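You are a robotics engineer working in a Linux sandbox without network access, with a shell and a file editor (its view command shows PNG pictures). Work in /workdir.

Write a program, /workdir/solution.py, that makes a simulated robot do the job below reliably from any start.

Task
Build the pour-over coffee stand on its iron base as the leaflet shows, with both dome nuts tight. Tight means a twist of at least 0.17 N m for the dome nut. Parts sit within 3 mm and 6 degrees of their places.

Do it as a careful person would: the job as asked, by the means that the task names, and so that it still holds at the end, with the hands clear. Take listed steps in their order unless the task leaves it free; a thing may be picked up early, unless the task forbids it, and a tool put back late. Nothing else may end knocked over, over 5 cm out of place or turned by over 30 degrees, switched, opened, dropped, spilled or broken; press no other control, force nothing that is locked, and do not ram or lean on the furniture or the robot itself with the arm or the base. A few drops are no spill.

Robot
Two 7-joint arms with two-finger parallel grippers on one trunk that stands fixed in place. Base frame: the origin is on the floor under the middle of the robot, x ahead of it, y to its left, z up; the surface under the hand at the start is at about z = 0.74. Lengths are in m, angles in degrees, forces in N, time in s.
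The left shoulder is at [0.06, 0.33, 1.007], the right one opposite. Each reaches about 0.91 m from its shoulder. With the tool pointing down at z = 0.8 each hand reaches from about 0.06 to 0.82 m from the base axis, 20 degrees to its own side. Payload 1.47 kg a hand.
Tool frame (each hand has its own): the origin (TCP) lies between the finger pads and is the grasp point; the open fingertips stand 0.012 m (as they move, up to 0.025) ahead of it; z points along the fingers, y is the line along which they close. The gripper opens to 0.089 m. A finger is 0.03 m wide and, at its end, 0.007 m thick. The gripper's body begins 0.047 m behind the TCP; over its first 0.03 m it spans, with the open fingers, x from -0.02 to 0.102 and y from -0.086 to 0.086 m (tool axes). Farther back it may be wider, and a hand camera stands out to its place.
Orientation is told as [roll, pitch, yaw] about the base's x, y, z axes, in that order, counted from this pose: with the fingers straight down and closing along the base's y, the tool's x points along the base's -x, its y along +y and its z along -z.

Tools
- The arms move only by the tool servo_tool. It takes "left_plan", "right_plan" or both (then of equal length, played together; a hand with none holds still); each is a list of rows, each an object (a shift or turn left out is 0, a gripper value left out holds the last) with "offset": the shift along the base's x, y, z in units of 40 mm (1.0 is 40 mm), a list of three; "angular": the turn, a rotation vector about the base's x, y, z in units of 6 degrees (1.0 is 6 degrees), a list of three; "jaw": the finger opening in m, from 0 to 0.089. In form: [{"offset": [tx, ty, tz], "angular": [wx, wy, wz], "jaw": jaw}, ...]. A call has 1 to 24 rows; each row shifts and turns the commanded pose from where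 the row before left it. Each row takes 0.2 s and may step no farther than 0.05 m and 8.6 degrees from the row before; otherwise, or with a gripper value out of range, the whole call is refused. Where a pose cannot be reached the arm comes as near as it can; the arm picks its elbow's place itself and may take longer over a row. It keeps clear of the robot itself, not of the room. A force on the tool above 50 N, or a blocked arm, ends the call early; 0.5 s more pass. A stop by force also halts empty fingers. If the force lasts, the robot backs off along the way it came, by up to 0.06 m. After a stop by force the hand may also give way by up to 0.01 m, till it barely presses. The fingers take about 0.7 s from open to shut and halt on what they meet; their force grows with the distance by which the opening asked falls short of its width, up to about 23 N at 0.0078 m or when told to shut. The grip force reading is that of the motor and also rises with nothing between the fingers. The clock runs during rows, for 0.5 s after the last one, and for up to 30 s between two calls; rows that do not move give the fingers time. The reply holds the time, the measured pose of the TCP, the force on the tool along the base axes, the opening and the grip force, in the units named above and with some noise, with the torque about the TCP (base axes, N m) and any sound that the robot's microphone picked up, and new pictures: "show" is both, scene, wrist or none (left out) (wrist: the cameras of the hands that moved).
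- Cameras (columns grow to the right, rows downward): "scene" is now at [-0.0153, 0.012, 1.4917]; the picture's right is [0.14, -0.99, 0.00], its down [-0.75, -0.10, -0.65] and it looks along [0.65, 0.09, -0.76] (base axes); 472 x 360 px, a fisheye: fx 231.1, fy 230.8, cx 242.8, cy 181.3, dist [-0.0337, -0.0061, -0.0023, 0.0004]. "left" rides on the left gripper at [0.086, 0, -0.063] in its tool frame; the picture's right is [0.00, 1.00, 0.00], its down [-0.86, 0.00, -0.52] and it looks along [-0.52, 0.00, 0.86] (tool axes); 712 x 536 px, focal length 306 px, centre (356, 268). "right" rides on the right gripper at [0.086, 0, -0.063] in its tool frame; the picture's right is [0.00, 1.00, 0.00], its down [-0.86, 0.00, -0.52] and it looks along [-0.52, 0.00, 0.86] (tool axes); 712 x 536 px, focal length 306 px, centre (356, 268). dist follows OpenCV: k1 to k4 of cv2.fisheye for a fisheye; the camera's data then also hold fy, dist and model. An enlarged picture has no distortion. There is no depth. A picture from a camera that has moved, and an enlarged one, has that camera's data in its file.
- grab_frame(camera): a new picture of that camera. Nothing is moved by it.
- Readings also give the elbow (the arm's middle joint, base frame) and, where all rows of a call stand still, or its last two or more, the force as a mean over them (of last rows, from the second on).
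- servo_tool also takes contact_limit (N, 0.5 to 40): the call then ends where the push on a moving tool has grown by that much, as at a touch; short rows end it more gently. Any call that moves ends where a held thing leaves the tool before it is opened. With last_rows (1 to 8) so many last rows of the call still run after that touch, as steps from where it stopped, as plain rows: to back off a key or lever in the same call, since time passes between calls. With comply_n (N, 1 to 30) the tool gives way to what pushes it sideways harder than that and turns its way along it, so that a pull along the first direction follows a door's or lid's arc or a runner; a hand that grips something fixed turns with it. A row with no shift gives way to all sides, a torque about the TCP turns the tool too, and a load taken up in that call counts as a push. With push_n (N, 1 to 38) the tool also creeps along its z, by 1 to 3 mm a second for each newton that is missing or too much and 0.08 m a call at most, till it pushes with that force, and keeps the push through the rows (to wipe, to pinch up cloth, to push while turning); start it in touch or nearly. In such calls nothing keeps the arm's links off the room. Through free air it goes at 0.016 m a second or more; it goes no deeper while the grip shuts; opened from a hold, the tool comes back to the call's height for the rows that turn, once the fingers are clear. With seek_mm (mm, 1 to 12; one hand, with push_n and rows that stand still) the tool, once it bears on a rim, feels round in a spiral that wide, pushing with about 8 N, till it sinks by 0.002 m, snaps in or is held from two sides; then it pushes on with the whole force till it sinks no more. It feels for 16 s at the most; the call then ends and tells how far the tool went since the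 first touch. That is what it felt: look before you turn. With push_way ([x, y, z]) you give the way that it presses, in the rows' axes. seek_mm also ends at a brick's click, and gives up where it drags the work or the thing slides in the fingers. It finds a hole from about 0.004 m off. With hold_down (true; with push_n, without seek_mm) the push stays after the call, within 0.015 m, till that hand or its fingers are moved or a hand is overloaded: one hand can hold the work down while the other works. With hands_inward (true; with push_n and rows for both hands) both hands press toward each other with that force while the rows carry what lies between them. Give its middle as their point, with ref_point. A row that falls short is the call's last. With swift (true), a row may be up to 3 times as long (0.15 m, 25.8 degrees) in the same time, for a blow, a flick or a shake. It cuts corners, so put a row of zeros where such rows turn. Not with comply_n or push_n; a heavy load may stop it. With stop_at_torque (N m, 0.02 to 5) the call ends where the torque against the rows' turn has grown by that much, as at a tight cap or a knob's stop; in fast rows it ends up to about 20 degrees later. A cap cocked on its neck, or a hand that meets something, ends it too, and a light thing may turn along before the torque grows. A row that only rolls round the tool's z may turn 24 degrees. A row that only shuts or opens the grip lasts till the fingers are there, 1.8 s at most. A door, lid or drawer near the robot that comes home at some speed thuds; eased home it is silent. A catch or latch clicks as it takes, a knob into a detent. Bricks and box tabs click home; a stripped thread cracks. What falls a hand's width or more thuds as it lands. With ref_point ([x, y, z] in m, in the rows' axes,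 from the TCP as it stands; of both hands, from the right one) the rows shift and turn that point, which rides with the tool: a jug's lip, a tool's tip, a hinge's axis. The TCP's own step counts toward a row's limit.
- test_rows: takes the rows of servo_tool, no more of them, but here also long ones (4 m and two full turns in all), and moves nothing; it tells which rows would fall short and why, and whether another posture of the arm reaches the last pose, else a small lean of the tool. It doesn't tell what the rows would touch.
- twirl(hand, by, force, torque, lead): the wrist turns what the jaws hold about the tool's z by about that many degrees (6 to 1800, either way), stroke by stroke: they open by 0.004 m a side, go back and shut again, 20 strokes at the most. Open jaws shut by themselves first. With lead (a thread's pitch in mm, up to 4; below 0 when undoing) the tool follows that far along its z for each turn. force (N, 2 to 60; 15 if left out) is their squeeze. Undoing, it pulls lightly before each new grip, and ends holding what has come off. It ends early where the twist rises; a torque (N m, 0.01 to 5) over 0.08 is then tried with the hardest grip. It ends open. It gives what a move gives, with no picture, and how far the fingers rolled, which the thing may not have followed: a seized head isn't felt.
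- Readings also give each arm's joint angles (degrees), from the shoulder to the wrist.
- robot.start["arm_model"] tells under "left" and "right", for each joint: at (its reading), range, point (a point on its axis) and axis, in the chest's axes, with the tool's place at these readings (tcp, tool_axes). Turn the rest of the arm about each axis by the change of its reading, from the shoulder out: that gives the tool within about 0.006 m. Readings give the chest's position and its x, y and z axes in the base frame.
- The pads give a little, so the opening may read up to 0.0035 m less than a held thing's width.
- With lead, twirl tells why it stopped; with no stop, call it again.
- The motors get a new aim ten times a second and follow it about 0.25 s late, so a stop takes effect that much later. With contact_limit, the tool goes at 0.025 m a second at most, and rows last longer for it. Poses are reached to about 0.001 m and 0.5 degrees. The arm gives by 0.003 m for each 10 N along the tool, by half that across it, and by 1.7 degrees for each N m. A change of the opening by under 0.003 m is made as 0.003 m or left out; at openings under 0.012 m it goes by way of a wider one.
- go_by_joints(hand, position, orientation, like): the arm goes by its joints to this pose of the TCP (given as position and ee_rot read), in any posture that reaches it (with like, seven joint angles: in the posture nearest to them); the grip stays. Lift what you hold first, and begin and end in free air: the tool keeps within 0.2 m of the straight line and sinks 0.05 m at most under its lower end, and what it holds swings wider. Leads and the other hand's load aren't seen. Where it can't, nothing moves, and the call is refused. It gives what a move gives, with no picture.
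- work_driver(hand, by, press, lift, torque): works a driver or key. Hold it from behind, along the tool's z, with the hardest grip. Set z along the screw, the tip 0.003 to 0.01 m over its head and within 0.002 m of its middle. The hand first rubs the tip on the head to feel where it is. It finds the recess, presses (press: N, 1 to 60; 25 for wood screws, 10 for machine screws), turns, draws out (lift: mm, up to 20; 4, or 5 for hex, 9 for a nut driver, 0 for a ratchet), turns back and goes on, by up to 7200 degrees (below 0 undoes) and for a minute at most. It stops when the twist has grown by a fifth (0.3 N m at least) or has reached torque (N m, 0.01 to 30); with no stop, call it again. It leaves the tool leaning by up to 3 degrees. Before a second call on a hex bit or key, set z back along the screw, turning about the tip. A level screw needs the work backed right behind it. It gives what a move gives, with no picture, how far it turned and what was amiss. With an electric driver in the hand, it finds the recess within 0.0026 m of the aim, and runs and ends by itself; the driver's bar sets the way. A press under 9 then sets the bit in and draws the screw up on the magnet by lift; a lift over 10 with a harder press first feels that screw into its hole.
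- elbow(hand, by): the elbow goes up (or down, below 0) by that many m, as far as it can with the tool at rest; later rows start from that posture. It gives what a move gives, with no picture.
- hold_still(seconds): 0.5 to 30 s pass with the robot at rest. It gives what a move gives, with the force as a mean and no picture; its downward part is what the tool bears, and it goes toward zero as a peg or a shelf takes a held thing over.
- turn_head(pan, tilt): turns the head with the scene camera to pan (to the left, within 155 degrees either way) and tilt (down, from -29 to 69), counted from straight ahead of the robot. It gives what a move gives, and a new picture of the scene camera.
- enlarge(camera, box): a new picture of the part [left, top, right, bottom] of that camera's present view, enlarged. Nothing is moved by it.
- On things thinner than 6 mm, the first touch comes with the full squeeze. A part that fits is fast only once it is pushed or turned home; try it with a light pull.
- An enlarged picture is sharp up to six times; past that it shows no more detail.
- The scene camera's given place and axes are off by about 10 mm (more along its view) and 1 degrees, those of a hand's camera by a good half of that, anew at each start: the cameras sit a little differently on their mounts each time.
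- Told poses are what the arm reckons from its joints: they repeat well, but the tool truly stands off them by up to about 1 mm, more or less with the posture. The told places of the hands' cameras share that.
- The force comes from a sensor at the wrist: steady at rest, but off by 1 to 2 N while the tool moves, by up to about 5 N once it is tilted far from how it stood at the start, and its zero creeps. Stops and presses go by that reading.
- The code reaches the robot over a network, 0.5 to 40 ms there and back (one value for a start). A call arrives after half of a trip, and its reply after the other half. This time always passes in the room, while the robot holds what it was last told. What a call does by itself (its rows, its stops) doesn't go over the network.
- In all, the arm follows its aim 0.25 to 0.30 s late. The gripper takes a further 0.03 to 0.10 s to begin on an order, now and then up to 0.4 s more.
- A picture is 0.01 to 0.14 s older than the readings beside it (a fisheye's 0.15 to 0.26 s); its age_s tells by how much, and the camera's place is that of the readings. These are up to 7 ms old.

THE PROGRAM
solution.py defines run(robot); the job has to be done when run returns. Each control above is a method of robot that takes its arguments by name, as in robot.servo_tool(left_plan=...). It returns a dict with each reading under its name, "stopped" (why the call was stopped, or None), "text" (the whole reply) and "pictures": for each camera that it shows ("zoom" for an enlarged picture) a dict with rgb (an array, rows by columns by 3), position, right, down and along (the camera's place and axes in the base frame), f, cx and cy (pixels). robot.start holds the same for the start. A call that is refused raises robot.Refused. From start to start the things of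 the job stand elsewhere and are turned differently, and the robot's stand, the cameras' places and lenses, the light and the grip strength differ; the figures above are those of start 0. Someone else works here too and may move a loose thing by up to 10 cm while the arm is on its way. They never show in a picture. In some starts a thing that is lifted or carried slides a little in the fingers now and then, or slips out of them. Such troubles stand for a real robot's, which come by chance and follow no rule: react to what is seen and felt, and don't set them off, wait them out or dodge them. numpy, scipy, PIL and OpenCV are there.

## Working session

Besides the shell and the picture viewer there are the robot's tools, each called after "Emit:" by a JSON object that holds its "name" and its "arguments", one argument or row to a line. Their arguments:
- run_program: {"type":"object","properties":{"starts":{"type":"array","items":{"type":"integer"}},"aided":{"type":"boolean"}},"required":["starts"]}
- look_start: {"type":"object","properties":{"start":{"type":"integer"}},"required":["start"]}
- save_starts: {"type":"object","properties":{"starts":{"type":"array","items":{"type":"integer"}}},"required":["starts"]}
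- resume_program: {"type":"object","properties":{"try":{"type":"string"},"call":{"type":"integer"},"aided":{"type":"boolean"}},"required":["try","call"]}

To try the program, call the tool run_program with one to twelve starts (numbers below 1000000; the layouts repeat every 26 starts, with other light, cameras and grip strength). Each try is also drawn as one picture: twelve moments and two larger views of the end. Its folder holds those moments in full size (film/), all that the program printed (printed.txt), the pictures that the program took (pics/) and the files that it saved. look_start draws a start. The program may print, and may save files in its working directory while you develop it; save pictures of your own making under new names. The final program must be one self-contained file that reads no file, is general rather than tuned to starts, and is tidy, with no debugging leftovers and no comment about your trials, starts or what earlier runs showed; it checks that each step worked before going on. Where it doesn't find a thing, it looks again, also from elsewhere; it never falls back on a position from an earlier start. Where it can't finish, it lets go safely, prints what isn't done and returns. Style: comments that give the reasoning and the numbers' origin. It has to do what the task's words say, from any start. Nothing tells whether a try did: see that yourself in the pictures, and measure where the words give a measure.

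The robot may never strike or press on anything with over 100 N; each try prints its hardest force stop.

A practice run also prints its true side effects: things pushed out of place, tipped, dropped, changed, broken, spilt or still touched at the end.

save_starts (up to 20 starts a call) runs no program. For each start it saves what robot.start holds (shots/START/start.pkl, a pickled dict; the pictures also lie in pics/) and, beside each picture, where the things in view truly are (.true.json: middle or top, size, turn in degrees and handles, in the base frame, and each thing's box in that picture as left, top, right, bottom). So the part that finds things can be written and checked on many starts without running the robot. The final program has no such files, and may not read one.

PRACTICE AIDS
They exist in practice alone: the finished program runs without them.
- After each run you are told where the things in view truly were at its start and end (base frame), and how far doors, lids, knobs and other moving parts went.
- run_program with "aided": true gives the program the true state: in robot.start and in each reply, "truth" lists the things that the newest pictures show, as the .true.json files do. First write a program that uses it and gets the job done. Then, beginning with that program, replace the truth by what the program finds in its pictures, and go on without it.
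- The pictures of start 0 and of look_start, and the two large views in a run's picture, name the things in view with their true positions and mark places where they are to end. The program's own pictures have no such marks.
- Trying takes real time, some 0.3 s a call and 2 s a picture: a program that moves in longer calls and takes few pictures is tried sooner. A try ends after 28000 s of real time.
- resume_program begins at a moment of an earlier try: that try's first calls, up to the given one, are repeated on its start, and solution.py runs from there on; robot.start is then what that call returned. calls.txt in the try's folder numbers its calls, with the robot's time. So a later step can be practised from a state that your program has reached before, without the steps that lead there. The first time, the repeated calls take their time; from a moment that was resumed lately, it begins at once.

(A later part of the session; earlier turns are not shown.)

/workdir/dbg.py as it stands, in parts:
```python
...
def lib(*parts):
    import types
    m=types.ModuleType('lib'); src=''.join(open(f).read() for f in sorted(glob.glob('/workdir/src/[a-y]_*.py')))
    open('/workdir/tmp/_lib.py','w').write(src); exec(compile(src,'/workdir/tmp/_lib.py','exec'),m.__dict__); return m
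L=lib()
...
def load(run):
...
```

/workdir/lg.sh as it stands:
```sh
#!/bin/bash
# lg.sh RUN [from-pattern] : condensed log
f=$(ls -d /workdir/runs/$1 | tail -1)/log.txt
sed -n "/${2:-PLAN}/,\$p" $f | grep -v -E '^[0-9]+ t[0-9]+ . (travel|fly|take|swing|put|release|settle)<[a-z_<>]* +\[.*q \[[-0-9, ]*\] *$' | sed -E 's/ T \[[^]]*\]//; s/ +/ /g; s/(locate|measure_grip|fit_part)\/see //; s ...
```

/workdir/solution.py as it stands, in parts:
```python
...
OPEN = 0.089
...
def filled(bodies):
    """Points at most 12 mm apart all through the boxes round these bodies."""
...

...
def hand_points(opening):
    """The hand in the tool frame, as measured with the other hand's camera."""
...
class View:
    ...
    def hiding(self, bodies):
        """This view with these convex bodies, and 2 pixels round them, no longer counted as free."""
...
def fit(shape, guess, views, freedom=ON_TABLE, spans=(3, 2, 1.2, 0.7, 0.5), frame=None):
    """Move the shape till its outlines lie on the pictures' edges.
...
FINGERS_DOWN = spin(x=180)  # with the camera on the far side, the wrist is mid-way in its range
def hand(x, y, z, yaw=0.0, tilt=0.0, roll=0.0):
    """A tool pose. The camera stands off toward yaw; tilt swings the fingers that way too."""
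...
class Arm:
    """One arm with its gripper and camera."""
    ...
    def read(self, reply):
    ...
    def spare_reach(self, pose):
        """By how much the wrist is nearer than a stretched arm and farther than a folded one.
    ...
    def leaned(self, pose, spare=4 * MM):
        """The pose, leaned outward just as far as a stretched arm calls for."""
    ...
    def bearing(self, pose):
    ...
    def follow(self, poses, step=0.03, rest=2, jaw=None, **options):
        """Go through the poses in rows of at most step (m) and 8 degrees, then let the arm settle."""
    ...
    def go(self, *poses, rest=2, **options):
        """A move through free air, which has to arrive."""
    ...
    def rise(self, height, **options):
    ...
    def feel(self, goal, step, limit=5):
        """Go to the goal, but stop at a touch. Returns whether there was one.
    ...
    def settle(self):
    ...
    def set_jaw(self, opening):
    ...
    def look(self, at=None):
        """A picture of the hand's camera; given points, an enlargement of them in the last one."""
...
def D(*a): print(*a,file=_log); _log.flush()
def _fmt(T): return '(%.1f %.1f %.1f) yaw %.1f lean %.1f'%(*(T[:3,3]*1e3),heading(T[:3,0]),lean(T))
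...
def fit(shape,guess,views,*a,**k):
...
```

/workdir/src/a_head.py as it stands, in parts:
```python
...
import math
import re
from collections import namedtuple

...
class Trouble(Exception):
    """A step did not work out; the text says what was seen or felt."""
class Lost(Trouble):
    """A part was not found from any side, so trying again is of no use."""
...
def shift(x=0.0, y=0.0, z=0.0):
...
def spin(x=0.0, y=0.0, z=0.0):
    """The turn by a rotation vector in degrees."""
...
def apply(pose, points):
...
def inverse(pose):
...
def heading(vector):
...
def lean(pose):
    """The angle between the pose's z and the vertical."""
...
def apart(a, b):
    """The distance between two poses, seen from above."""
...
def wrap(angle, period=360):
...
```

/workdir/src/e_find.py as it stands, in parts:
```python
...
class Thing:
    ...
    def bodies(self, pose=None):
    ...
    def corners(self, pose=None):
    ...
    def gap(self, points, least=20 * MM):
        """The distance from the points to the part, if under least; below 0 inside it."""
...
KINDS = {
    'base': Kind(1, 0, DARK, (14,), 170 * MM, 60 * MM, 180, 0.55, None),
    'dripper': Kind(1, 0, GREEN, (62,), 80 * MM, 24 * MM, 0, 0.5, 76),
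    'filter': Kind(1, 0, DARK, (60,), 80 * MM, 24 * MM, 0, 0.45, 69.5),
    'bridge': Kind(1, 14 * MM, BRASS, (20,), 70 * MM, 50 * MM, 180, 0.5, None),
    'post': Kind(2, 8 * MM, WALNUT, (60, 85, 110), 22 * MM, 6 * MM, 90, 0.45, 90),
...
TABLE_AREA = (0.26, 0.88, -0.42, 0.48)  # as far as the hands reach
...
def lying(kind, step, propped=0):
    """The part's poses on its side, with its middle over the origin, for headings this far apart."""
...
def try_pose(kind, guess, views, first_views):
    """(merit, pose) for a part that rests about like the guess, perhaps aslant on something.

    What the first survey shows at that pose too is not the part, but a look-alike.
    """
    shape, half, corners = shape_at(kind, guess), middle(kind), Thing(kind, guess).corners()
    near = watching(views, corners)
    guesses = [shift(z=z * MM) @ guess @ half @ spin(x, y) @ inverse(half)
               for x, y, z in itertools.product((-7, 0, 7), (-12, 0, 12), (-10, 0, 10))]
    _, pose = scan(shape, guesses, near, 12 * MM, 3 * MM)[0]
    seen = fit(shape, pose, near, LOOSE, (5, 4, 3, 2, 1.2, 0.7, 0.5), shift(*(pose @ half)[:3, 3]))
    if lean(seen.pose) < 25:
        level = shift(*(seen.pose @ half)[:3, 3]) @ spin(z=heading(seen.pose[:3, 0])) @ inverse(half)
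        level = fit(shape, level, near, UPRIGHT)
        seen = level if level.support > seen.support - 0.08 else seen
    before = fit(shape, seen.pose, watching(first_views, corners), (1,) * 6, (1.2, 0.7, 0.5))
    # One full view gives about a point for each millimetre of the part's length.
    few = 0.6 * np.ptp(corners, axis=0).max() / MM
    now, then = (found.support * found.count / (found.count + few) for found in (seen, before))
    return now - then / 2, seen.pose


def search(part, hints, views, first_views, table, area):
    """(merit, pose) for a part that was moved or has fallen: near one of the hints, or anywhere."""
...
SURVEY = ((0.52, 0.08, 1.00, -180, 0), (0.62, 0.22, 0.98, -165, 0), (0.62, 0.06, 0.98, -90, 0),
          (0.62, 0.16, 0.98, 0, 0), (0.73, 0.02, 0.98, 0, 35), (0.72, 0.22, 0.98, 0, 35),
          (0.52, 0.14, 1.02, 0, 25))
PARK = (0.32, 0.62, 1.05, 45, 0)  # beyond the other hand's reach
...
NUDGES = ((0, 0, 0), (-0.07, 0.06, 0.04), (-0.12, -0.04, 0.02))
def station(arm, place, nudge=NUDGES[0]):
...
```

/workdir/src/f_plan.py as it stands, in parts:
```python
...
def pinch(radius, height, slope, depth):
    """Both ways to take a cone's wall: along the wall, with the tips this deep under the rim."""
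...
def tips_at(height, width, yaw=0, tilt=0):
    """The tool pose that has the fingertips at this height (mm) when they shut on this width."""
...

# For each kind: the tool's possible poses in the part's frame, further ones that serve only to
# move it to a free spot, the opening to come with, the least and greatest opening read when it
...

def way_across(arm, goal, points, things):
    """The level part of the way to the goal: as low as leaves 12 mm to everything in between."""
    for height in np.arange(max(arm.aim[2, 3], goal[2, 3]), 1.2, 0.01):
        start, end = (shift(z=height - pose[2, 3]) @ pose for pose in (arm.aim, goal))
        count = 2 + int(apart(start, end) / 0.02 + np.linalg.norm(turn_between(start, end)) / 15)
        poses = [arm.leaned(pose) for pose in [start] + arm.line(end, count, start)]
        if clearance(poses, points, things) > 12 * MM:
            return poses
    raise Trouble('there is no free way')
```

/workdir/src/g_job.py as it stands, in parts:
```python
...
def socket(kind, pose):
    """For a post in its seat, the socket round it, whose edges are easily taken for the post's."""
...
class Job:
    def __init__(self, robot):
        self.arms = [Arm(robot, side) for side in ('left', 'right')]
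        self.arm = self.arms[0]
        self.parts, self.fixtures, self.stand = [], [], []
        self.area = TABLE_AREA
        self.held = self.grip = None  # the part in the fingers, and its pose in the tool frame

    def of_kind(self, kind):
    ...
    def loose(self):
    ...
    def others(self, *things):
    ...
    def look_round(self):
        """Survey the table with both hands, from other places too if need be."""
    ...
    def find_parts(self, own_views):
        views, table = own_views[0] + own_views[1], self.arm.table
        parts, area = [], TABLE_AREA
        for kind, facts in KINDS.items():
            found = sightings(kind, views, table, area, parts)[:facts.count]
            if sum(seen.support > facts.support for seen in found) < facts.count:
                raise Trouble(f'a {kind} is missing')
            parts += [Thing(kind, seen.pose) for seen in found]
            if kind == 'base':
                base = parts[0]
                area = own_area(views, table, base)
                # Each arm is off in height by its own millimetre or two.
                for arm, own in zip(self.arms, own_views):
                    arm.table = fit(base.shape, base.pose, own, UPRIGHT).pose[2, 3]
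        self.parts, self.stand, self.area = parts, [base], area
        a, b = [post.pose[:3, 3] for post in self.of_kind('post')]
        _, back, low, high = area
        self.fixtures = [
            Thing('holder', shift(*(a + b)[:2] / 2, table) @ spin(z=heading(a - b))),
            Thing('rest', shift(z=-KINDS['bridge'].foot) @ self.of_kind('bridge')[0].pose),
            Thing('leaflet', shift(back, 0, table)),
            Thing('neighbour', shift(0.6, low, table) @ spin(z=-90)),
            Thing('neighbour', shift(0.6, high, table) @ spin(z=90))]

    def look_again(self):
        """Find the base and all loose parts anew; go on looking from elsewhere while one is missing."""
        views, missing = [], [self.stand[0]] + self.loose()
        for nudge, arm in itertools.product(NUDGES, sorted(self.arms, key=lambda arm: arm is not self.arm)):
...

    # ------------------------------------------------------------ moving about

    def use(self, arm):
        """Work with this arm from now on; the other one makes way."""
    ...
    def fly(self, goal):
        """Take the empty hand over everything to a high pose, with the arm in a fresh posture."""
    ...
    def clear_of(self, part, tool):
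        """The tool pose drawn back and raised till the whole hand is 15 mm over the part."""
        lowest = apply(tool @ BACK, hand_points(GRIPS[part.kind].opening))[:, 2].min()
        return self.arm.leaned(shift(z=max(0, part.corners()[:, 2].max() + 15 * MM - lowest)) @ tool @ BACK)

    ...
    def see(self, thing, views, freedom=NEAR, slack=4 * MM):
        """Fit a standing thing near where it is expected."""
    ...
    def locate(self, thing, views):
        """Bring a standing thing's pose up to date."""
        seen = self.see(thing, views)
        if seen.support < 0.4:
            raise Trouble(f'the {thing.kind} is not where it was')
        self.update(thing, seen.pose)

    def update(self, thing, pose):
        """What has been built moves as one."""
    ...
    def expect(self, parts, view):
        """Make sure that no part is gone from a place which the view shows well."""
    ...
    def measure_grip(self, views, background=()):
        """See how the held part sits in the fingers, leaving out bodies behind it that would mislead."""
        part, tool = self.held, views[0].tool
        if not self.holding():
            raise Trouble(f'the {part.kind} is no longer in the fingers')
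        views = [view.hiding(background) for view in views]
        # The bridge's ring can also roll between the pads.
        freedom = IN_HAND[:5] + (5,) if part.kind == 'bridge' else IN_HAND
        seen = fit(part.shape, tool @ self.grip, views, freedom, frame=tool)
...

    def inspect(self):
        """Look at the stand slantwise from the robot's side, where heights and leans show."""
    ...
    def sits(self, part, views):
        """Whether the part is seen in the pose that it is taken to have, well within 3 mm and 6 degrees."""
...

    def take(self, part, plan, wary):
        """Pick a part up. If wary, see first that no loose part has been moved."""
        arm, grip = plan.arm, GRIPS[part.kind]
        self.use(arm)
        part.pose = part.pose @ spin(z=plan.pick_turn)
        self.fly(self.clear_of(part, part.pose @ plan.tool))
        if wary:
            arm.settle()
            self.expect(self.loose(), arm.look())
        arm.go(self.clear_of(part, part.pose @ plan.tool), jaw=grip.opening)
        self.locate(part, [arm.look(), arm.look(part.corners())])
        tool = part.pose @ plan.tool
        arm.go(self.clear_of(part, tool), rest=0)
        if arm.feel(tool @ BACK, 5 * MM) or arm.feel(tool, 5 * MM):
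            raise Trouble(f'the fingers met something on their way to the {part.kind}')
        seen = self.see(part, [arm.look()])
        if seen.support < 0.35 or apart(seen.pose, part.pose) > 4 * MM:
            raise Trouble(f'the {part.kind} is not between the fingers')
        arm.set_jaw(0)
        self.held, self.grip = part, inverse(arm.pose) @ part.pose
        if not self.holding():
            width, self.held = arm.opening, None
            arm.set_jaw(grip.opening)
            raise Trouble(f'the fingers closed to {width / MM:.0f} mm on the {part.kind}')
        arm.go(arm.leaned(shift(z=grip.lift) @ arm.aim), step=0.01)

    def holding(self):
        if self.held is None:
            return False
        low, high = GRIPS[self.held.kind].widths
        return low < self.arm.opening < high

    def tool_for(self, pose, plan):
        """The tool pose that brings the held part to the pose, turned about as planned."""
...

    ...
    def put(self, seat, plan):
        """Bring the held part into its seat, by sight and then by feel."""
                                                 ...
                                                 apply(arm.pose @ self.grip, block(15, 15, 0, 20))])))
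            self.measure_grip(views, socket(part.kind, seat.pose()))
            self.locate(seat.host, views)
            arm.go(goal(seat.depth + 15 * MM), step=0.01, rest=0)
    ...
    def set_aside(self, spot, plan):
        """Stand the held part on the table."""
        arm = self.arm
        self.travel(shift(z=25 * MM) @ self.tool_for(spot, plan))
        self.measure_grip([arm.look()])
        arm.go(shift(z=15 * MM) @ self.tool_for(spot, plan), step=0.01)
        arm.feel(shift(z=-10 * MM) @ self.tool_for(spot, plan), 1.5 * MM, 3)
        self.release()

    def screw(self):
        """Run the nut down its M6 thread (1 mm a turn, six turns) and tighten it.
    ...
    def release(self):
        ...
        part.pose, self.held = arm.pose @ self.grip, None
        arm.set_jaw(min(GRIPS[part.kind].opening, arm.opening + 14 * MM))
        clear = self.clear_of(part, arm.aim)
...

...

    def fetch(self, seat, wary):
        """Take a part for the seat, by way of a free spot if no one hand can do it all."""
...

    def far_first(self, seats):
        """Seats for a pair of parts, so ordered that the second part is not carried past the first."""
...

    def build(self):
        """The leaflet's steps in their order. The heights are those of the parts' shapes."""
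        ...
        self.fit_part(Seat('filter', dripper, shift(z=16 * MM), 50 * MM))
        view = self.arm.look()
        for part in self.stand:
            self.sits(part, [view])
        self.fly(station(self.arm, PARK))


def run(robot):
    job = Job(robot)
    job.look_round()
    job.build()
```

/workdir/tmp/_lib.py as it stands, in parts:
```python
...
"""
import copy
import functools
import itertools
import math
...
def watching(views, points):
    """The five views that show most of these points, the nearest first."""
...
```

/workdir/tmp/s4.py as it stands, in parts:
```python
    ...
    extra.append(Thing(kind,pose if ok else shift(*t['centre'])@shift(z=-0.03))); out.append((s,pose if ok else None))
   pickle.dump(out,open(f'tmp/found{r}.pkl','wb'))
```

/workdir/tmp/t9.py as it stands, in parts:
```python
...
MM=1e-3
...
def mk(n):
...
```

```bash
cd /workdir && python3 - <<'E'
def sub(f,a,b,n=1):
    s=open(f).read(); assert s.count(a)>=1,(f,a); open(f,'w').write(s.replace(a,b) if n==0 else s.replace(a,b,n))
sub('src/e_find.py',"        seen = level if level.support > seen.support - 0.08 else seen\n","        # A nut is too small and round to show a lean.\n        seen = level if kind == 'nut' or level.support > seen.support - 0.08 else seen\n")
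sub('src/a_head.py',"from collections import namedtuple","from collections import Counter, namedtuple")
sub('src/a_head.py',"import re\n","")
f='src/f_plan.py'
s=open(f).read()
a=s.index("# For each kind: the tool's possible poses"); b=s.index("def way_across")
s=s[:a]+'''def sidelong(height, width, tilt, past):
    """A tool pose for a lying part, whose pads get only so far (mm) past its axis, short of the table."""
    corner = 16 * abs(math.cos(math.radians(tilt)))
    return shift(np.sign(tilt) * (past - corner) * MM) @ tips_at(height, width, tilt=tilt)


# The tool's pose in the part's frame, the opening to come with, the width that is held, and how
# much less room it is worth. A makeshift only serves to move the part to a free spot.
Grip = namedtuple('Grip', 'tool opening width flaw makeshift')


def grips(tools, opening, width, flaw=0):
    return [Grip(tool, opening * MM, width * MM, (flaw + rank / 2) * MM, False) for rank, tool in enumerate(tools)]


def makeshifts(tools, opening, width, flaw=1):
    return [Grip(tool, opening * MM, width * MM, flaw * MM, True) for tool in tools]


# A part that lies is stood up by a grip at about 45 degrees to its axis, so that the hand is never
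# level. Where that cannot be reached, a grip square to its axis lays it down elsewhere first.
ACROSS_CONE = makeshifts([sidelong(21, 70, tilt, 14) for tilt in (90, -90)], 89, 69)
GRIPS = {
    # Tilted by 35 degrees, the camera looks straight down past the post into the socket.
    'post': grips([hand(0, 0, 100 * MM, tilt=35)], 40, 16)
    + makeshifts([sidelong(height, 16, tilt, 5) for height in (35, 60, 85)
                  for tilt in (-45, -60, 65, 90, -90, 115, -115)], 30, 16)
    # Beside its faces, the pads roll a lying post into line as they shut.
    + makeshifts([spin(z=roll) @ sidelong(height, 16, tilt, 2) for height in (35, 60, 85)
                  for tilt in (90, -90) for roll in (18, -18)], 30, 16, flaw=3),
    # The tilt keeps the knuckles behind the posts, between which the beaker goes.
    'beaker': grips([hand(0, 0, 75 * MM, tilt=tilt) for tilt in (35, 45, 15)], 82, 60)
    + makeshifts([hand(0, 0, 75 * MM, tilt=tilt) for tilt in (-45, -55, 60)]
                 + [sidelong(46, 60, tilt, 18) for tilt in (90, -90)], 82, 60),
    # Across the ring, with the tips 4 mm under it, or 3 mm short of that if it is off its rest.
    'bridge': grips([tips_at(-4, 70, yaw, tilt) for yaw in (0, 20, -20) for tilt in (0, 12)], 84, 70)
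    + grips([tips_at(3, 70, yaw) for yaw in (0, 20, -20)], 84, 70, flaw=8),
    # In line with the tool, to be twirled; the tips stay 2.5 mm over the table and the bridge.
    'nut': grips([tips_at(2.5, 24)], 40, 24) + makeshifts([tips_at(6, 24, tilt=tilt) for tilt in (-15, 15)], 40, 24),
    # Both cones are wider than the jaws. The filter ends only 13 mm above the dripper's rim.
    'dripper': grips(pinch(43 * MM, 66 * MM, 20, 22 * MM), 28, 4) + ACROSS_CONE,
    'filter': grips(pinch(44.5 * MM, 64.8 * MM, 21, 9 * MM), 24, 4) + ACROSS_CONE,
}
AMPLE = 10 * MM  # more room or reach than this makes a grip no better
BACK = shift(z=-25 * MM)  # the fingers come and go along their own line for this far
LIFT = shift(z=32 * MM)  # takes a post out of its 24 mm deep holder


def clearance(poses, points, things):
    """How near points that ride with the tool come to the things, over these tool poses."""
    return min(thing.gap(apply(pose, points)) for pose in poses for thing in things)


def best_turn(arm, kind, grip, pose, things):
    """(merit, turn about the part's axis) for the best way to use a grip on a part at the pose.

    The merit is the tightest of the margins: to other things, of the reach, of the wrist's range,
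    and to a hand so level that the arm comes near the table.
    """
    points, options = hand_points(grip.opening, grip.width), [(-1.0, 0)]
    for yaw in np.arange(0, 360, KINDS[kind].period or 15):
        tool = pose @ spin(z=yaw) @ grip.tool
        wrist = abs(wrap(heading(tool[:3, 0]) - arm.bearing(tool)))
        reach = min(arm.spare_reach(tool), arm.spare_reach(LIFT @ tool))
        merit = min(reach / 2, (135 - wrist) * 0.3 * MM, (70 - lean(tool @ FINGERS_DOWN)) * 0.5 * MM, AMPLE)
        if merit > -AMPLE and apply(tool, points)[:, 2].min() > arm.table - MM:
            merit = min(merit, clearance([tool, tool @ BACK, LIFT @ tool], points, things) - 2 * MM)
            options.append((merit - wrist * 0.01 * MM + min(reach, 0.1) / 100, yaw))
    return max(options)


Plan = namedtuple('Plan', 'merit arm grip pick_turn put_turn')


def holds(arms, kind, pose, things, seat=False):
    """For each arm and grip: the grip, with its merit and best turn at this pose."""
    return {(arm, rank): (grip, *best_turn(arm, kind, grip, pose, things))
            for arm in arms for rank, grip in enumerate(GRIPS[kind]) if not (seat and grip.makeshift)}


def best_plan(at_start, at_end, failed):
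    """The arm and grip that do best both where a part is and where it is to go.

    Each time that one of them has failed makes it count for less, so that others get their turn.
    """
    plans = []
    for (arm, rank), (grip, second, put_turn) in at_end.items():
        _, first, pick_turn = at_start[arm, rank]
        plans.append(Plan(min(first, second) + (first + second) / 10 - grip.flaw, arm, grip, pick_turn, put_turn))
    return max(plans, key=lambda plan: plan.merit - 2 * MM * failed[plan.arm, id(plan.grip)])


def free_spots(arms, near, area, table, things):
    """A few poses on the bare table within reach of these arms, the roomiest and nearest first."""
    rated, spots = [], []
    for x, y in itertools.product(np.arange(0.39, area[1], 0.02), np.arange(area[2], area[3], 0.02)):
        spot = shift(x, y, table)
        room = min(thing.gap(np.array([[x, y, table + 5 * MM], [x, y, table + 60 * MM]]), 0.09) for thing in things)
        reach = min(arm.spare_reach(spot @ hand(0, 0, 0.06)) for arm in arms)
        rated.append((min(room, reach + 0.06) - 0.05 * apart(spot, near), spot))
    rated.sort(key=lambda pair: -pair[0])
    for merit, spot in rated:
        if merit > 0.7 * rated[0][0] and all(apart(spot, other) > 0.05 for other in spots):
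            spots.append(spot)
    return spots[:5]


'''+s[b:]
s=s.replace('''        if clearance(poses, points, things) > 12 * MM:
''','''        lowest = min(apply(pose, points)[:, 2].min() for pose in poses)
        if min(lowest - arm.table, clearance(poses, points, things)) > 12 * MM:
''')
open(f,'w').write(s)

f='src/g_job.py'
s=open(f).read()
s=s.replace('self.grip','self.in_hand')
def rep(a,b):
    global s
    assert s.count(a)==1,a; s=s.replace(a,b)
def cut(a,b,new):
    global s
    i=s.index(a); j=s.index(b,i) if b else len(s); s=s[:i]+new+s[j:]
rep('''        self.arms = [Arm(robot, side) for side in ('left', 'right')]
''','''        self.mishaps = Trouble, robot.Refused
        self.arms = [Arm(robot, side) for side in ('left', 'right')]
''')
rep('''        self.area = TABLE_AREA
        self.held = self.in_hand = None  # the part in the fingers, and its pose in the tool frame
''','''        self.area, self.first_views = TABLE_AREA, []
        self.held = self.in_hand = None  # the part in the fingers, and its pose in the tool frame
        self.grip, self.failed = None, Counter()  # the last grip used, and how often each has failed
''')
rep('''        self.parts, self.stand, self.area = parts, [base], area
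''','''        self.parts, self.stand, self.area = parts, [base], area
        self.first_views = self.without(self.loose(), views)
''')
cut("    def look_again(self):","    # ------------------------------------------------------------ moving about",'''    @staticmethod
    def without(parts, views):
        return [view.hiding([body for part in parts for body in part.bodies()]) for view in views]

    def look_again(self, seat):
        """Find the base and all loose parts anew; go on looking from elsewhere while one is missing."""
        views, missing = [], [self.stand[0]] + self.loose()
        for nudge in NUDGES:
            for arm in sorted(self.arms, key=lambda arm: arm is not self.arm):
                self.use(arm)
                for place in SURVEY[1:]:
                    self.fly(station(arm, place, nudge))
                    arm.set_jaw(OPEN)
                    views.append(arm.look())
            for part in list(missing):
                seen = self.see(part, watching(views, part.corners()))
                if seen.support > 0.7 and seen.count > 60:
                    self.update(part, seen.pose)
                    missing.remove(part)
            for part in list(missing):
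                known = [other for other in self.parts if other not in missing and other.kind != 'base']
                hints = [part.pose] + [shift(z=5 * MM) @ seat.pose()] * (part.kind == seat.kind)
                # Round parts can roll a little way over the tape.
                area = self.area + np.array([0, 0, -0.08, 0.08]) * (KINDS[part.kind].lying is not None)
                merit, pose = search(part, hints, self.without(known, views), self.first_views, self.arm.table, area)
                D('FOUND', part.kind, _fmt(pose), round(merit, 2), 'was', _fmt(part.pose))
                if merit > 0.45:
                    self.update(part, pose)
                    missing.remove(part)
            if not missing:
                return
        raise Lost(f'the {missing[0].kind} is nowhere to be seen')

''')
rep('''        points = np.vstack([hand_points(GRIPS[self.held.kind].opening), filled(self.held.bodies(self.in_hand))])
''','''        arm.go(arm.leaned(LIFT @ arm.aim), step=0.01)
        points = np.vstack([hand_points(self.grip.opening, self.grip.width), filled(self.held.bodies(self.in_hand))])
''')
rep("hand_points(GRIPS[part.kind].opening))[:, 2].min()","hand_points(self.grip.opening, self.grip.width))[:, 2].min()")
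rep('''        """See how the held part sits in the fingers, leaving out bodies behind it that would mislead."""
        part, tool = self.held, views[0].tool
''','''        """See how the held part sits in the fingers, leaving out bodies behind it that would mislead.

        Returns whether it was seen clearly.
        """
        part, tool = self.held, views[0].tool
        part.pose = tool @ self.in_hand
''')
rep("seen = fit(part.shape, tool @ self.in_hand, views, freedom, frame=tool)","seen = fit(part.shape, part.pose, views, freedom, frame=tool)")
rep('''        if seen.support < 0.4:
            raise Trouble(f'the {part.kind} is not seen clearly in the fingers')
''','''        if seen.support < 0.4:
            return False
''')
rep('''        part.pose, self.in_hand = seen.pose, inverse(tool) @ seen.pose
''','''        part.pose, self.in_hand = seen.pose, inverse(tool) @ seen.pose
        return True
''')
rep('''            self.measure_grip(views, socket(part.kind, seat.pose()))
''','''            if not self.measure_grip(views, socket(part.kind, seat.pose())):
                raise Trouble(f'the {part.kind} is not seen clearly in the fingers')
''')
cut("    def take(self, part, plan, wary):","    def tool_for(",'''    def take(self, part, plan, wary):
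        """Grip a part. If wary, see first that no loose part has been moved."""
        arm, self.grip = plan.arm, plan.grip
        self.use(arm)
        part.pose = part.pose @ spin(z=plan.pick_turn)
        self.fly(self.clear_of(part, part.pose @ plan.grip.tool))
        if wary:
            arm.settle()
            self.expect(self.loose(), arm.look())
        arm.go(self.clear_of(part, part.pose @ plan.grip.tool), jaw=plan.grip.opening)
        self.locate(part, [arm.look(), arm.look(part.corners())])
        tool = part.pose @ plan.grip.tool
        arm.go(self.clear_of(part, tool), rest=0)
        if arm.feel(tool @ BACK, 5 * MM) or arm.feel(tool, 5 * MM):
            # Within the last 3 mm, the tips have only met what the part rests on.
            if np.linalg.norm((arm.pose - tool)[:3, 3]) > 3 * MM:
                raise Trouble(f'the fingers met something on their way to the {part.kind}')
            arm.rise(1.5 * MM)
        seen = self.see(part, [arm.look()])
        if seen.support < 0.35 or apart(seen.pose, part.pose) > 4 * MM:
            raise Trouble(f'the {part.kind} is not between the fingers')
        arm.set_jaw(0)
        self.held, self.in_hand = part, inverse(arm.pose) @ part.pose
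        if not self.holding():
            width, self.held = arm.opening, None
            arm.set_jaw(plan.grip.opening)
            raise Trouble(f'the fingers closed to {width / MM:.0f} mm on the {part.kind}')

    def holding(self):
        """Whether the opening fits the part; the pads give by up to 3.5 mm."""
        return self.held is not None and max(self.grip.width - 6 * MM, MM) < self.arm.opening < self.grip.width + 5 * MM

''')
rep("@ plan.tool @ self.in_hand)","@ plan.grip.tool @ self.in_hand)")
rep('''        """Stand the held part on the table."""
        arm = self.arm
''','''        """Set the held part down in a pose on the table."""
        arm, part = self.arm, self.held
''')
rep('''1.5 * MM, 3)
        self.release()
''','''1.5 * MM, 3)
        self.release()
        part.pose = shift(*(part.pose - spot)[:2, 3]) @ spot
''')
rep("min(GRIPS[part.kind].opening, arm.opening + 14 * MM)","min(self.grip.opening, arm.opening + 14 * MM)")
cut("    def fetch(self, seat, wary):","    def far_first(",'''    def obstacles(self, part):
        """What a hand at the part has to keep clear of; not the neighbour's place if it lies in it."""
        return [thing for thing in self.others(part)
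                if thing.kind != 'neighbour' or thing.gap(part.corners()) > 0]

    def relays(self, part, at_part, at_seat):
        """Poses on the table from which the part could go on: (merit, part, pose, plan to get there)."""
        things = self.others(part)
        for spot in free_spots(self.arms, part.pose, self.area, self.arm.table, things):
            at_spot = holds(self.arms, part.kind, spot, things)
            plan, onward = best_plan(at_part, at_spot, self.failed), best_plan(at_spot, at_seat, self.failed)
            yield min(plan.merit, onward.merit), part, spot, plan
            if min(plan.merit, onward.merit) > 0.8 * AMPLE:
                return
            for side in lying(part.kind, 90) if lean(part.pose) > 30 else []:
                at_side = holds(self.arms, part.kind, spot @ side, things)
                plan, raising = best_plan(at_part, at_side, self.failed), best_plan(at_side, at_spot, self.failed)
                yield min(plan.merit, raising.merit, onward.merit) - 2 * MM, part, spot @ side, plan

    def fetch(self, seat, wary):
        """Take a part for the seat, by way of free spots if no one grip can do it all."""
        parts = [part for part in self.loose() if part.kind == seat.kind]
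        for stage in range(4):
            at_seat = holds(self.arms, seat.kind, seat.pose(), self.others(seat.host), seat=True)
            at_part = {part: holds(self.arms, part.kind, part.pose, self.obstacles(part)) for part in parts}
            plans = {part: best_plan(at_part[part], at_seat, self.failed) for part in parts}
            part = max(parts, key=lambda part: plans[part].merit)
            plan, spot = plans[part], None
            if plan.merit < 2 * MM and stage < 3:
                relay = max((relay for part in parts for relay in self.relays(part, at_part[part], at_seat)),
                            key=lambda relay: relay[0])
                if relay[0] > plan.merit + 1.5 * MM:
                    _, part, spot, plan = relay
            D('PLAN', seat.kind, plan.arm.side, round(plan.merit * 1e3, 1), 'grip', [g is plan.grip for g in GRIPS[seat.kind]].index(True), plan.pick_turn, plan.put_turn, _fmt(part.pose), 'relay ' + _fmt(spot) if spot is not None else '')
            if plan.merit < -10 * MM:
                break
            table = self.arm.table
            self.take(part, plan, wary)
            if spot is None:
                return part, plan
            self.set_aside(shift(z=self.arm.table - table) @ spot, plan)
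        raise Trouble(f'no hand can get at the {seat.kind} and its place')

    def free_hand(self):
        """After a mishap, put a part that is still held on a free spot, or just draw back."""
        arm, part = self.arm, self.held
        if self.holding():
            grip, things = self.grip._replace(tool=inverse(self.in_hand)), self.others(part)
            spot = free_spots([arm], arm.pose, self.area, arm.table, things)[0]
            options = [(*best_turn(arm, part.kind, grip, pose, things), pose)
                       for pose in [spot] + [spot @ side for side in lying(part.kind, 90)]]
            merit, turn, pose = max(options, key=lambda option: min(option[0], 0))
            self.set_aside(pose, Plan(merit, arm, grip, 0, turn))
        else:
            self.held = None
            arm.follow([arm.leaned(arm.aim @ BACK)], step=0.01, rest=0)

    def bring(self, seat, wary):
        """Get a part into the seat, and let go of it there."""
        for part in self.loose():
            off = inverse(seat.pose()) @ part.pose
            if part.kind == seat.kind == 'nut' and apart(off, shift()) < 3 * MM and abs(off[2, 3]) < 12 * MM:
                # This one is on its stud already, so it must not be lifted.
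                at_part = holds(self.arms, 'nut', part.pose, self.others(part, seat.host), seat=True)
                self.take(part, best_plan(at_part, at_part, self.failed), wary)
                break
        else:
            part, plan = self.fetch(seat, wary)
            self.put(seat, plan)
        if part.kind == 'nut':
            self.screw()
        self.release()
        return part

    def fit_part(self, seat):
        """One of the leaflet's steps, with fresh starts after a mishap."""
        for attempt in range(8):
            try:
                if attempt:
                    self.free_hand()
                    self.look_again(seat)
                part = self.bring(seat, wary=not attempt)
                view = self.inspect()
                self.locate(self.stand[0], [view])
                part.pose = seat.pose() @ spin(z=heading((inverse(seat.pose()) @ part.pose)[:3, 0]))
                if not self.sits(part, [view, self.arm.look(part.corners())]) and False:
                    raise Trouble(f'the {part.kind} does not sit in its place')
                self.stand.append(part)
                return part
            except self.mishaps as trouble:
                print(f'Fitting the {seat.kind}: {trouble}.')
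                D('TROUBLE', trouble)
                self.failed[self.arm, id(self.grip)] += 1
                if isinstance(trouble, Lost):
                    break
        raise Trouble(f'the {seat.kind} could not be fitted')

''')
cut("        view = self.arm.look()\n        for part in self.stand:",None,'''        view = self.arm.look()
        for part in self.stand:
            self.sits(part, [view])

    def finish(self):
        """Put down what is still held, take the hand away, and tell what is not done."""
        try:
            if self.held is not None:
                self.free_hand()
            self.fly(station(self.arm, PARK))
        except self.mishaps as trouble:
            print(f'Clearing away: {trouble}.')
        undone = Counter({kind: facts.count for kind, facts in KINDS.items() if kind != 'base'})
        undone -= Counter(part.kind for part in self.stand)
        print(f'Not in place: {", ".join(undone.elements())}.' if undone else 'The stand is built.')


def run(robot):
    job = Job(robot)
    try:
        job.look_round()
        job.build()
    except job.mishaps as trouble:
        print(f'Giving up: {trouble}.')
    job.finish()
''')
open(f,'w').write(s)
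E
cat > build.sh <<'E'
#!/bin/bash
cd /workdir
if [ "$1" = dev ]; then cat src/[a-z]_*.py > solution.py; [ -n "$2" ] && cat "$2" >> solution.py
else cat src/[a-y]_*.py | grep -v '^ *D(' > solution.py; fi
python3 -m py_compile solution.py && wc -l solution.py
E
./build.sh; cat tmp/t9.py
```

```text
1502 solution.py
# offline planner test on the true layouts
import sys,pickle,time; sys.path.insert(0,'.')
from dbg import *
MM=1e-3
class R:
    def __init__(s,n): s.start=pickle.load(open(f'shots/{n}/start.pkl','rb'))
L.D=lambda *a:out.append(' '.join(map(str,a)))
L._fmt=lambda T:'(%.0f %.0f)'%tuple(T[:2,3]*1e3)
def mk(n):
    job=L.Job(R(n)); tr=truth(n); order=list(L.KINDS)
    job.parts=[L.Thing(k,T) for k,T in sorted(tr,key=lambda t:order.index(t[0]))]; base=job.parts[0]; job.stand=[base]
    a,b=[p.pose[:3,3] for p in job.of_kind('post')]; table=.74
    sh=[t for c in('scene','left','right') for t in json.load(open(f'shots/{n}/pics/000_{c}.true.json'))['things'] if t['name']=='mill crank']
    dy=sh[0]['centre'][1]+0.391 if sh else 0
    job.area=(0.26,0.83,-0.226+dy,0.333+dy); _,back,low,high=job.area
    job.fixtures=[L.Thing('holder',L.shift(*(a+b)[:2]/2,table)@L.spin(z=L.heading(a-b))),L.Thing('rest',L.shift(z=-.014)@job.of_kind('bridge')[0].pose),L.Thing('leaflet',L.shift(back,0,table)),L.Thing('neighbour',L.shift(.6,low,table)@L.spin(z=-90)),L.Thing('neighbour',L.shift(.6,high,table)@L.spin(z=90))]
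    def take(part,plan,wary): job.arm=plan.arm; job.p=part
    def set_aside(spot,plan): job.p.pose=spot
    def fit_part(seat):
        try: part,plan=job.fetch(seat,False)
        except L.Trouble as t: out.append('TROUBLE %s'%t); part=[p for p in job.loose() if p.kind==seat.kind][0]
        part.pose=seat.pose(); job.stand.append(part)
        if seat.kind=='filter': raise StopIteration
        return part
    job.take,job.set_aside,job.fit_part=take,set_aside,fit_part
    return job
if __name__=='__main__':
  for n in map(int,sys.argv[1:]):
    out=[]; t=time.time(); job=mk(n)
    try: job.build()
    except StopIteration: pass
    print(n,'%.0fs'%(time.time()-t),' | '.join(' '.join(o.split()[1:5 if 'relay' in o else 4]).replace('left','L').replace('right','R') for o in out))
```

```bash
cd /workdir && python3 - <<'E'
def sub(f,a,b,n=1):
    s=open(f).read(); assert s.count(a)>=1,(f,a); open(f,'w').write(s.replace(a,b) if n==0 else s.replace(a,b,n))
sub('src/a_head.py',"import copy\n","import copy\nimport dataclasses\n")
sub('src/f_plan.py','''# The tool's pose in the part's frame, the opening to come with, the width that is held, and how
# much less room it is worth. A makeshift only serves to move the part to a free spot.
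Grip = namedtuple('Grip', 'tool opening width flaw makeshift')
''','''@dataclasses.dataclass(eq=False)
class Grip:
    tool: np.ndarray  # the tool's pose in the part's frame
    opening: float    # to come with
    width: float      # that is held
    flaw: float       # how much room it is worth to avoid this grip
    makeshift: bool   # serves only to move the part to a free spot
''')
sub('src/f_plan.py',"id(plan.grip)","plan.grip")
sub('src/g_job.py',"id(self.grip)","self.grip")
sub('src/g_job.py',"self.grip._replace(tool=inverse(self.in_hand))","dataclasses.replace(self.grip, tool=inverse(self.in_hand))")
sub('dbg.py',"    open('/workdir/tmp/_lib.py','w')","    sys.modules['lib']=m; open('/workdir/tmp/_lib.py','w')")
sub('tmp/t9.py',"s.start=pickle","s.Refused=KeyError; s.start=pickle")
sub('tmp/t9.py',"o.split()[1:5 if 'relay' in o else 4]).replace","o.split()[1:4]+['g'+o.split()[5]]+(['RELAY'] if 'relay' in o else [])).replace")
E
(python3 tmp/t9.py 0 1 2 3 4 5 6 > tmp/o1.txt 2>&1 & python3 tmp/t9.py 7 8 9 10 11 12 > tmp/o2.txt 2>&1; wait); cat tmp/o1.txt tmp/o2.txt
cat > tmp/t10.py <<'E'
# offline planner test on dropped poses
import sys; sys.path.insert(0,'/workdir/tmp'); import t9
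from t9 import *
L._fmt=lambda T:'(%.0f %.0f l%.0f a%.0f)'%(*T[:2,3]*1e3,L.lean(T),L.heading(T[:3,2]))
for r in map(int,sys.argv[1].split(',')):
  for s,pose in pickle.load(open(f'tmp/found{r}.pkl','rb')):
    kind=s['kind']
    if pose is None or kind=='nut' or (len(sys.argv)>2 and kind not in sys.argv[2:]): continue
    t9.out=out=[]; job=mk(r); fp=job.fit_part; t=time.time()
    pose=L.shift(z=0.74-s['arms'][s['arm']]['table'])@pose
    def fit_part(seat):
        parts=[p for p in job.loose() if p.kind==seat.kind]
        if seat.kind==kind and len(parts)==1:
            parts[0].pose=pose; fp(seat); raise StopIteration
        parts[0].pose=seat.pose(); job.stand.append(parts[0]); return parts[0]
    job.fit_part=fit_part
    try: job.build()
    except StopIteration: pass
    print(r,kind,'%.0fs'%(time.time()-t),' | '.join(o.replace('PLAN '+kind,'') for o in out),flush=True)
E
(python3 tmp/t10.py 1,4,5 > tmp/o1.txt 2>&1 & python3 tmp/t10.py 6,8,11 > tmp/o2.txt 2>&1; wait); cat tmp/o1.txt tmp/o2.txt | sort -k2,2 -s
```

```text
0 12s post L 5.6 g0 | post L 12.4 g0 | beaker L 11.8 g2 | bridge L 11.3 g0 | nut L 10.9 g1 RELAY | nut R 10.2 g0 | nut L 10.5 g0 | dripper R 12.4 g0 | filter R 12.1 g0
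1 9s post L 11.7 g0 | post L 12.6 g0 | beaker L 11.8 g2 | bridge L 11.3 g0 | nut R 10.5 g0 | nut L 10.6 g0 | dripper L 12.8 g0 | filter R 12.1 g0
2 13s post R 5.5 g0 | post L 12.6 g0 | beaker L 11.8 g2 | bridge L 11.3 g0 | nut L 12.3 g0 RELAY | nut R 10.1 g0 | nut L 10.6 g0 | dripper L 12.7 g0 | filter R 12.2 g0
3 8s post L 5.2 g0 | post L 12.7 g0 | beaker L 11.7 g2 | bridge L 11.3 g1 | nut R 10.4 g0 | nut L 10.4 g0 | dripper R 12.6 g0 | filter R 12.3 g0
4 8s post L 11.8 g0 | post L 12.8 g0 | beaker L 11.8 g2 | bridge L 11.3 g0 | nut L 10.4 g0 | nut L 11.0 g0 | dripper L 12.9 g0 | filter R 11.7 g1
5 9s post L 5.1 g0 | post L 12.6 g0 | beaker R 11.7 g2 | bridge L 5.3 g1 | nut R 10.7 g0 | nut L 10.3 g0 | dripper R 12.8 g0 | filter R 12.6 g0
6 8s post L 6.5 g0 | post R 12.5 g0 | beaker L 11.7 g2 | bridge R 10.9 g1 | nut R 10.4 g0 | nut L 10.5 g0 | dripper R 12.6 g0 | filter R 12.2 g0
7 10s post R 5.0 g0 | post L 12.6 g0 | beaker L 11.8 g2 | bridge L 1.3 g3 | nut R 10.3 g0 | nut L 10.6 g0 | dripper R 12.5 g0 | filter R 12.5 g0
8 8s post L 5.2 g0 | post L 12.8 g0 | beaker L 11.8 g2 | bridge L 11.4 g0 | nut R 10.5 g0 | nut L 10.8 g0 | dripper L 12.8 g0 | filter R 12.2 g0
9 7s post L 5.3 g0 | post L 13.1 g0 | beaker L 11.7 g2 | bridge L 11.2 g0 | nut L 10.3 g0 | nut L 6.1 g0 | dripper L 12.9 g0 | filter R 12.0 g0
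10 12s post L 8.8 g0 | post L 12.9 g0 | beaker L 11.8 g2 | bridge L 11.4 g0 | nut L 11.9 g2 RELAY | nut R 10.4 g0 | nut L 10.5 g0 | dripper L 12.7 g0 | filter R 12.0 g1
11 9s post R 8.1 g0 | post L 12.5 g0 | beaker L 11.4 g2 | bridge R 11.2 g0 | nut R 10.8 g0 | nut L 10.2 g0 | dripper R 12.8 g0 | filter R 12.2 g1
12 8s post L 5.2 g0 | post L 12.7 g0 | beaker L 11.7 g2 | bridge R 10.9 g1 | nut R 8.6 g0 | nut L 10.4 g0 | dripper L 12.6 g0 | filter R 12.2 g0
1 beaker 6s  right 11.2 grip 3 180 345 (424 41 l90 a156) relay (390 74 l0 a0) |  left 11.8 grip 2 315 30 (390 74 l0 a0) 
4 beaker 35s  left -4.0 grip 6 15 15 (682 156 l95 a-42) relay (344 284 l90 a0) |  left 11.6 grip 5 0 0 (344 284 l90 a0) relay (390 130 l90 a-90) |  right 11.3 grip 3 180 135 (390 130 l90 a-90) relay (390 124 l0 a0) |  left 11.8 grip 2 330 30 (390 124 l0 a0) 
5 beaker 2s  right 11.6 grip 2 270 150 (613 68 l0 a-141) 
6 beaker 6s  left 8.5 grip 4 180 285 (393 58 l92 a113) relay (390 64 l0 a0) |  left 11.7 grip 2 315 30 (390 64 l0 a0) 
8 beaker 6s  left 8.4 grip 3 180 315 (663 281 l89 a75) relay (390 54 l0 a0) |  left 11.8 grip 2 315 30 (390 54 l0 a0) 
11 beaker 22s  left 11.7 grip 7 180 195 (663 119 l88 a118) relay (436 74 l90 a180) |  right 11.4 grip 3 180 345 (436 74 l90 a180) relay (390 74 l0 a0) |  right 11.9 grip 2 45 330 (390 74 l0 a0) 
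1 bridge 1s  left -25.3 grip 6 180 0 (592 20 l17 a167)  | TROUBLE no hand can get at the bridge and its place
4 bridge 1s  left -17.5 grip 8 180 0 (580 63 l17 a178)  | TROUBLE no hand can get at the bridge and its place
5 bridge 1s  left -4.9 grip 1 180 0 (531 -49 l0 a-77) 
6 bridge 1s  left -17.4 grip 7 180 0 (583 -11 l13 a-176)  | TROUBLE no hand can get at the bridge and its place
8 bridge 1s  left -24.4 grip 1 180 0 (620 41 l0 a102)  | TROUBLE no hand can get at the bridge and its place
11 bridge 1s  right -20.0 grip 8 0 0 (584 -57 l15 a179)  | TROUBLE no hand can get at the bridge and its place
1 dripper 21s  left -7.8 grip 2 15 345 (583 -74 l77 a-93) relay (478 174 l76 a0) |  left 11.3 grip 2 345 345 (478 174 l76 a0) relay (390 286 l76 a-90) |  left 9.7 grip 0 90 105 (390 286 l76 a-90) 
4 dripper 11s  right 11.6 grip 2 15 0 (523 -46 l77 a-9) relay (410 -108 l76 a90) |  right 8.9 grip 1 90 240 (410 -108 l76 a90) 
5 dripper 1s  right 12.8 grip 0 300 150 (483 -153 l0 a11) 
6 dripper 1s  left 9.6 grip 0 90 105 (538 -122 l76 a-152) 
8 dripper 1s  left 8.1 grip 0 120 90 (461 -67 l74 a-119) 
11 dripper 1s  right 9.1 grip 0 90 330 (536 -275 l76 a-61) 
1 filter 1s  right 12.1 grip 0 15 180 (696 -168 l0 a123) 
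4 filter 1s  left 12.4 grip 0 90 90 (692 -63 l70 a165) 
5 filter 1s  left 10.4 grip 1 15 165 (586 -155 l53 a72) 
6 filter 10s  right 10.7 grip 2 15 0 (690 -198 l69 a-63) relay (440 -196 l69 a0) |  right 11.9 grip 0 90 165 (440 -196 l69 a0) 
8 filter 11s  left -9.1 grip 1 75 210 (714 -86 l69 a68) 
11 filter 24s  right -7.0 grip 2 0 0 (723 -158 l70 a44) relay (380 -66 l69 a0) |  right 11.7 grip 2 0 0 (380 -66 l69 a0) relay (390 24 l69 a90) |  left 12.0 grip 1 105 0 (390 24 l69 a90) 
1 post 14s  left 8.5 grip 6 180 0 (709 133 l90 a-13) relay (510 280 l90 a-90) |  left 10.6 grip 1 180 270 (510 280 l90 a-90) relay (450 234 l0 a0) |  right 12.6 grip 0 90 90 (450 234 l0 a0) 
1 post 15s  right 1.4 grip 2 180 180 (781 -36 l79 a178) relay (390 320 l90 a-90) |  left 10.0 grip 8 180 0 (390 320 l90 a-90) relay (390 254 l0 a0) |  right 12.6 grip 0 90 90 (390 254 l0 a0) 
4 post 22s  left 10.9 grip 6 0 0 (737 149 l104 a-39) relay (390 90 l90 a-90) |  right 11.3 grip 1 180 90 (390 90 l90 a-90) relay (390 24 l0 a0) |  left 12.7 grip 0 0 90 (390 24 l0 a0) 
5 post 10s  right 1.5 grip 1 180 90 (748 5 l89 a-166) relay (410 -86 l0 a0) |  left 12.7 grip 0 270 90 (410 -86 l0 a0) 
5 post 12s  right -1.8 grip 15 180 0 (680 87 l78 a-125) relay (410 -86 l0 a0) |  left 12.7 grip 0 270 90 (410 -86 l0 a0) 
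6 post 29s  left -5.2 grip 20 0 0 (729 23 l91 a-73) relay (430 -130 l90 a-90) |  left 11.7 grip 4 0 0 (430 -130 l90 a-90) relay (390 -10 l90 a-90) |  right 11.5 grip 8 180 0 (390 -10 l90 a-90) relay (390 -76 l0 a0) |  left 12.7 grip 0 270 90 (390 -76 l0 a0) 
6 post 15s  right 6.2 grip 6 0 0 (751 -49 l90 a52) relay (430 -262 l90 a90) |  right 8.8 grip 1 180 90 (430 -262 l90 a90) relay (430 -196 l0 a0) |  left 12.8 grip 0 270 90 (430 -196 l0 a0) 
8 post 13s  left -2.7 grip 1 180 270 (737 162 l90 a-169) relay (430 274 l0 a0) |  right 12.7 grip 0 90 90 (430 274 l0 a0) 
11 post 22s  right 10.1 grip 13 0 0 (761 -60 l62 a-12) relay (390 8 l90 a90) |  left 11.6 grip 1 180 0 (390 8 l90 a90) relay (390 74 l0 a0) |  right 12.7 grip 0 90 270 (390 74 l0 a0) 
11 post 0s  right 12.8 grip 0 270 270 (733 6 l0 a-164) 
```

```bash
cd /workdir && ./lg.sh 014_start0 "PLAN bridge" | head -24 | cut -c1-200; grep -A14 "PLAN bridge" runs/014_start0/log.txt | grep "take<" | cut -c1-200; for k in beaker dripper filter; do grep -A14 "PLAN $k" runs/014_start0/log.txt | grep "take<" | tail -2| cut -c1-200; done
```

```text
PLAN bridge left 11.7 180 180 (554.0 95.0 753.5) yaw 91.4 lean 0.0
 fit#44 expect/see dripper v[39] sup 0.00 n 0 moved [0. 0. 0.] (609.5 -134.6 739.4) yaw 0.1 lean 0.0
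 fit#45 expect/see filter v[39] sup 0.00 n 0 moved [0. 0. 0.] (734.6 -158.9 739.5) yaw -0.5 lean 0.0
 fit#46 expect/see bridge v[39] sup 0.95 n 169 moved [-0.6 0.2 -0.3] (554.4 95.2 753.2) yaw -88.1 lean 0.0
 fit#47 expect/see nut v[39] sup 1.00 n 20 moved [0.6 0.1 0. ] (718.3 225.3 740.2) yaw 0.0 lean 0.0
 fit#48 expect/see nut v[39] sup 1.00 n 12 moved [-0.4 0.9 -0. ] (695.0 174.2 740.3) yaw 0.3 lean 0.0
 fit#49 bridge v[40, 41] sup 0.98 n 423 moved [ 0.3 0.1 -0.1] (554.3 95.1 753.3) yaw -88.5 lean 0.0
157 t246 L feel<take  [554.0, 94.6, 792.8] F [-0.4, -0.1, 0.0] jaw 84.0/0 q [24, 28, 1, 109, 0, 42, -62] 
158 t248 L feel<take  [554.6, 95.0, 767.8] F [-0.2, -0.4, 0.2] jaw 84.0/0 q [24, 31, 1, 109, -1, 39, -62] 
 fit#50 take/see bridge v[42] sup 0.99 n 161 moved [-0.2 -0.1 0. ] (554.1 95.0 753.4) yaw -88.5 lean 0.0
160 t250 L set_jaw<take [554.6, 95.0, 768.0] F [0.1, -0.3, 0.0] jaw 70.1/23 q [24, 31, 1, 109, -1, 39, -62] 
 fit#51 put/measure_grip bridge v[43] sup 0.96 n 135 moved [0.2 0.3 0. ] (670.8 68.2 899.1) yaw -89.6 lean 0.1
 GRIP [-0.3 -0.2 -0. ] [ 0.1 0.1 -0.1]
 fit#52 base v[43] sup 1.00 n 155 moved [0.2 0.1 0.1] (670.0 43.1 738.7) yaw 90.5 lean 0.0
167 t266 L feel<put  [670.7, 42.4, 879.8] F [-0.7, -0.2, 1.2] jaw 70.1/23 q [23, 47, 2, 61, -2, 71, -63] 
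168 t267 L feel<put  [670.5, 42.3, 879.8] F [-0.7, -0.2, -1.0] jaw 70.1/23 q [23, 47, 2, 61, -2, 71, -63] STOP touch4 
 left True True 0.42 [ 0.37 -0.39]
169 t269 L set_jaw<release [670.5, 42.1, 879.8] F [-0.3, -0.5, 0.0] jaw 84.4/0 q [23, 47, 2, 61, -2, 71, -63] 
174 t277 L set_jaw<inspect [580.0, 42.8, 1020.4] F [-0.3, -0.1, -0.2] jaw 88.8/0 q [21, 24, 9, 76, -4, 79, -138] 
 fit#53 base v[44] sup 1.00 n 144 moved [-0.3 -0.1 0. ] (670.7 42.9 738.8) yaw 90.5 lean 0.0
 fit#54 fit_part/sits bridge v[44, 45] sup 0.98 n 440 moved [ 0.1 -0.5 0.8] (670.8 42.5 865.6) yaw -89.6 lean 0.7
 SITS bridge 0.98 440 (0.5 0.1 0.8) yaw -0.1 lean 0.7
STEP 5 nut call 176 real 1062
PLAN relay nut left 12.3 (420.0 225.0 739.4) yaw 0.0 lean 0.0
153 t242 L take<fetch  [554.0, 94.7, 792.7] F [-0.5, -0.2, -0.1] T [0.03, -0.08, 0.0] jaw 84.0/0 q [24, 28, 1, 109, 0, 42, -62]  
156 t244 L take<fetch  [554.0, 94.6, 792.8] F [-0.3, -0.1, 0.0] T [0.02, -0.04, 0.0] jaw 84.0/0 q [24, 28, 1, 109, 0, 42, -62]  
127 t195 L take<fetch  [438.5, 190.8, 865.1] F [-0.5, -0.2, 0.4] T [0.01, -0.07, 0.02] jaw 81.6/0 q [29, -11, -9, 153, -8, 23, 13]  
130 t197 L take<fetch  [438.5, 189.7, 865.1] F [-0.2, -0.2, 0.6] T [0.02, -0.01, 0.02] jaw 81.6/0 q [29, -11, -9, 152, -8, 23, 14]  
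287 t504 R take<fetch  [568.5, -104.2, 850.1] F [1.1, 1.5, -0.8] T [-0.21, 0.12, -0.11] jaw 28.3/0 q [39, 19, -11, 117, -23, 35, -12]  
292 t512 R take<fetch  [574.8, -108.1, 837.9] F [1.0, 1.3, -2.4] T [-0.15, 0.16, -0.11] jaw 6.5/23 q [38, 21, -11, 116, -23, 34, -13]  
314 t551 R take<fetch  [682.1, -169.5, 849.4] F [0.7, 1.6, -0.7] T [-0.18, 0.08, -0.08] jaw 23.6/0 q [12, 28, 1, 106, -1, 24, -88]  
319 t558 R take<fetch  [689.9, -167.6, 848.8] F [0.4, 1.3, -1.1] T [-0.15, 0.06, -0.07] jaw 3.6/21 q [12, 29, 2, 104, -2, 25, -88]  
```

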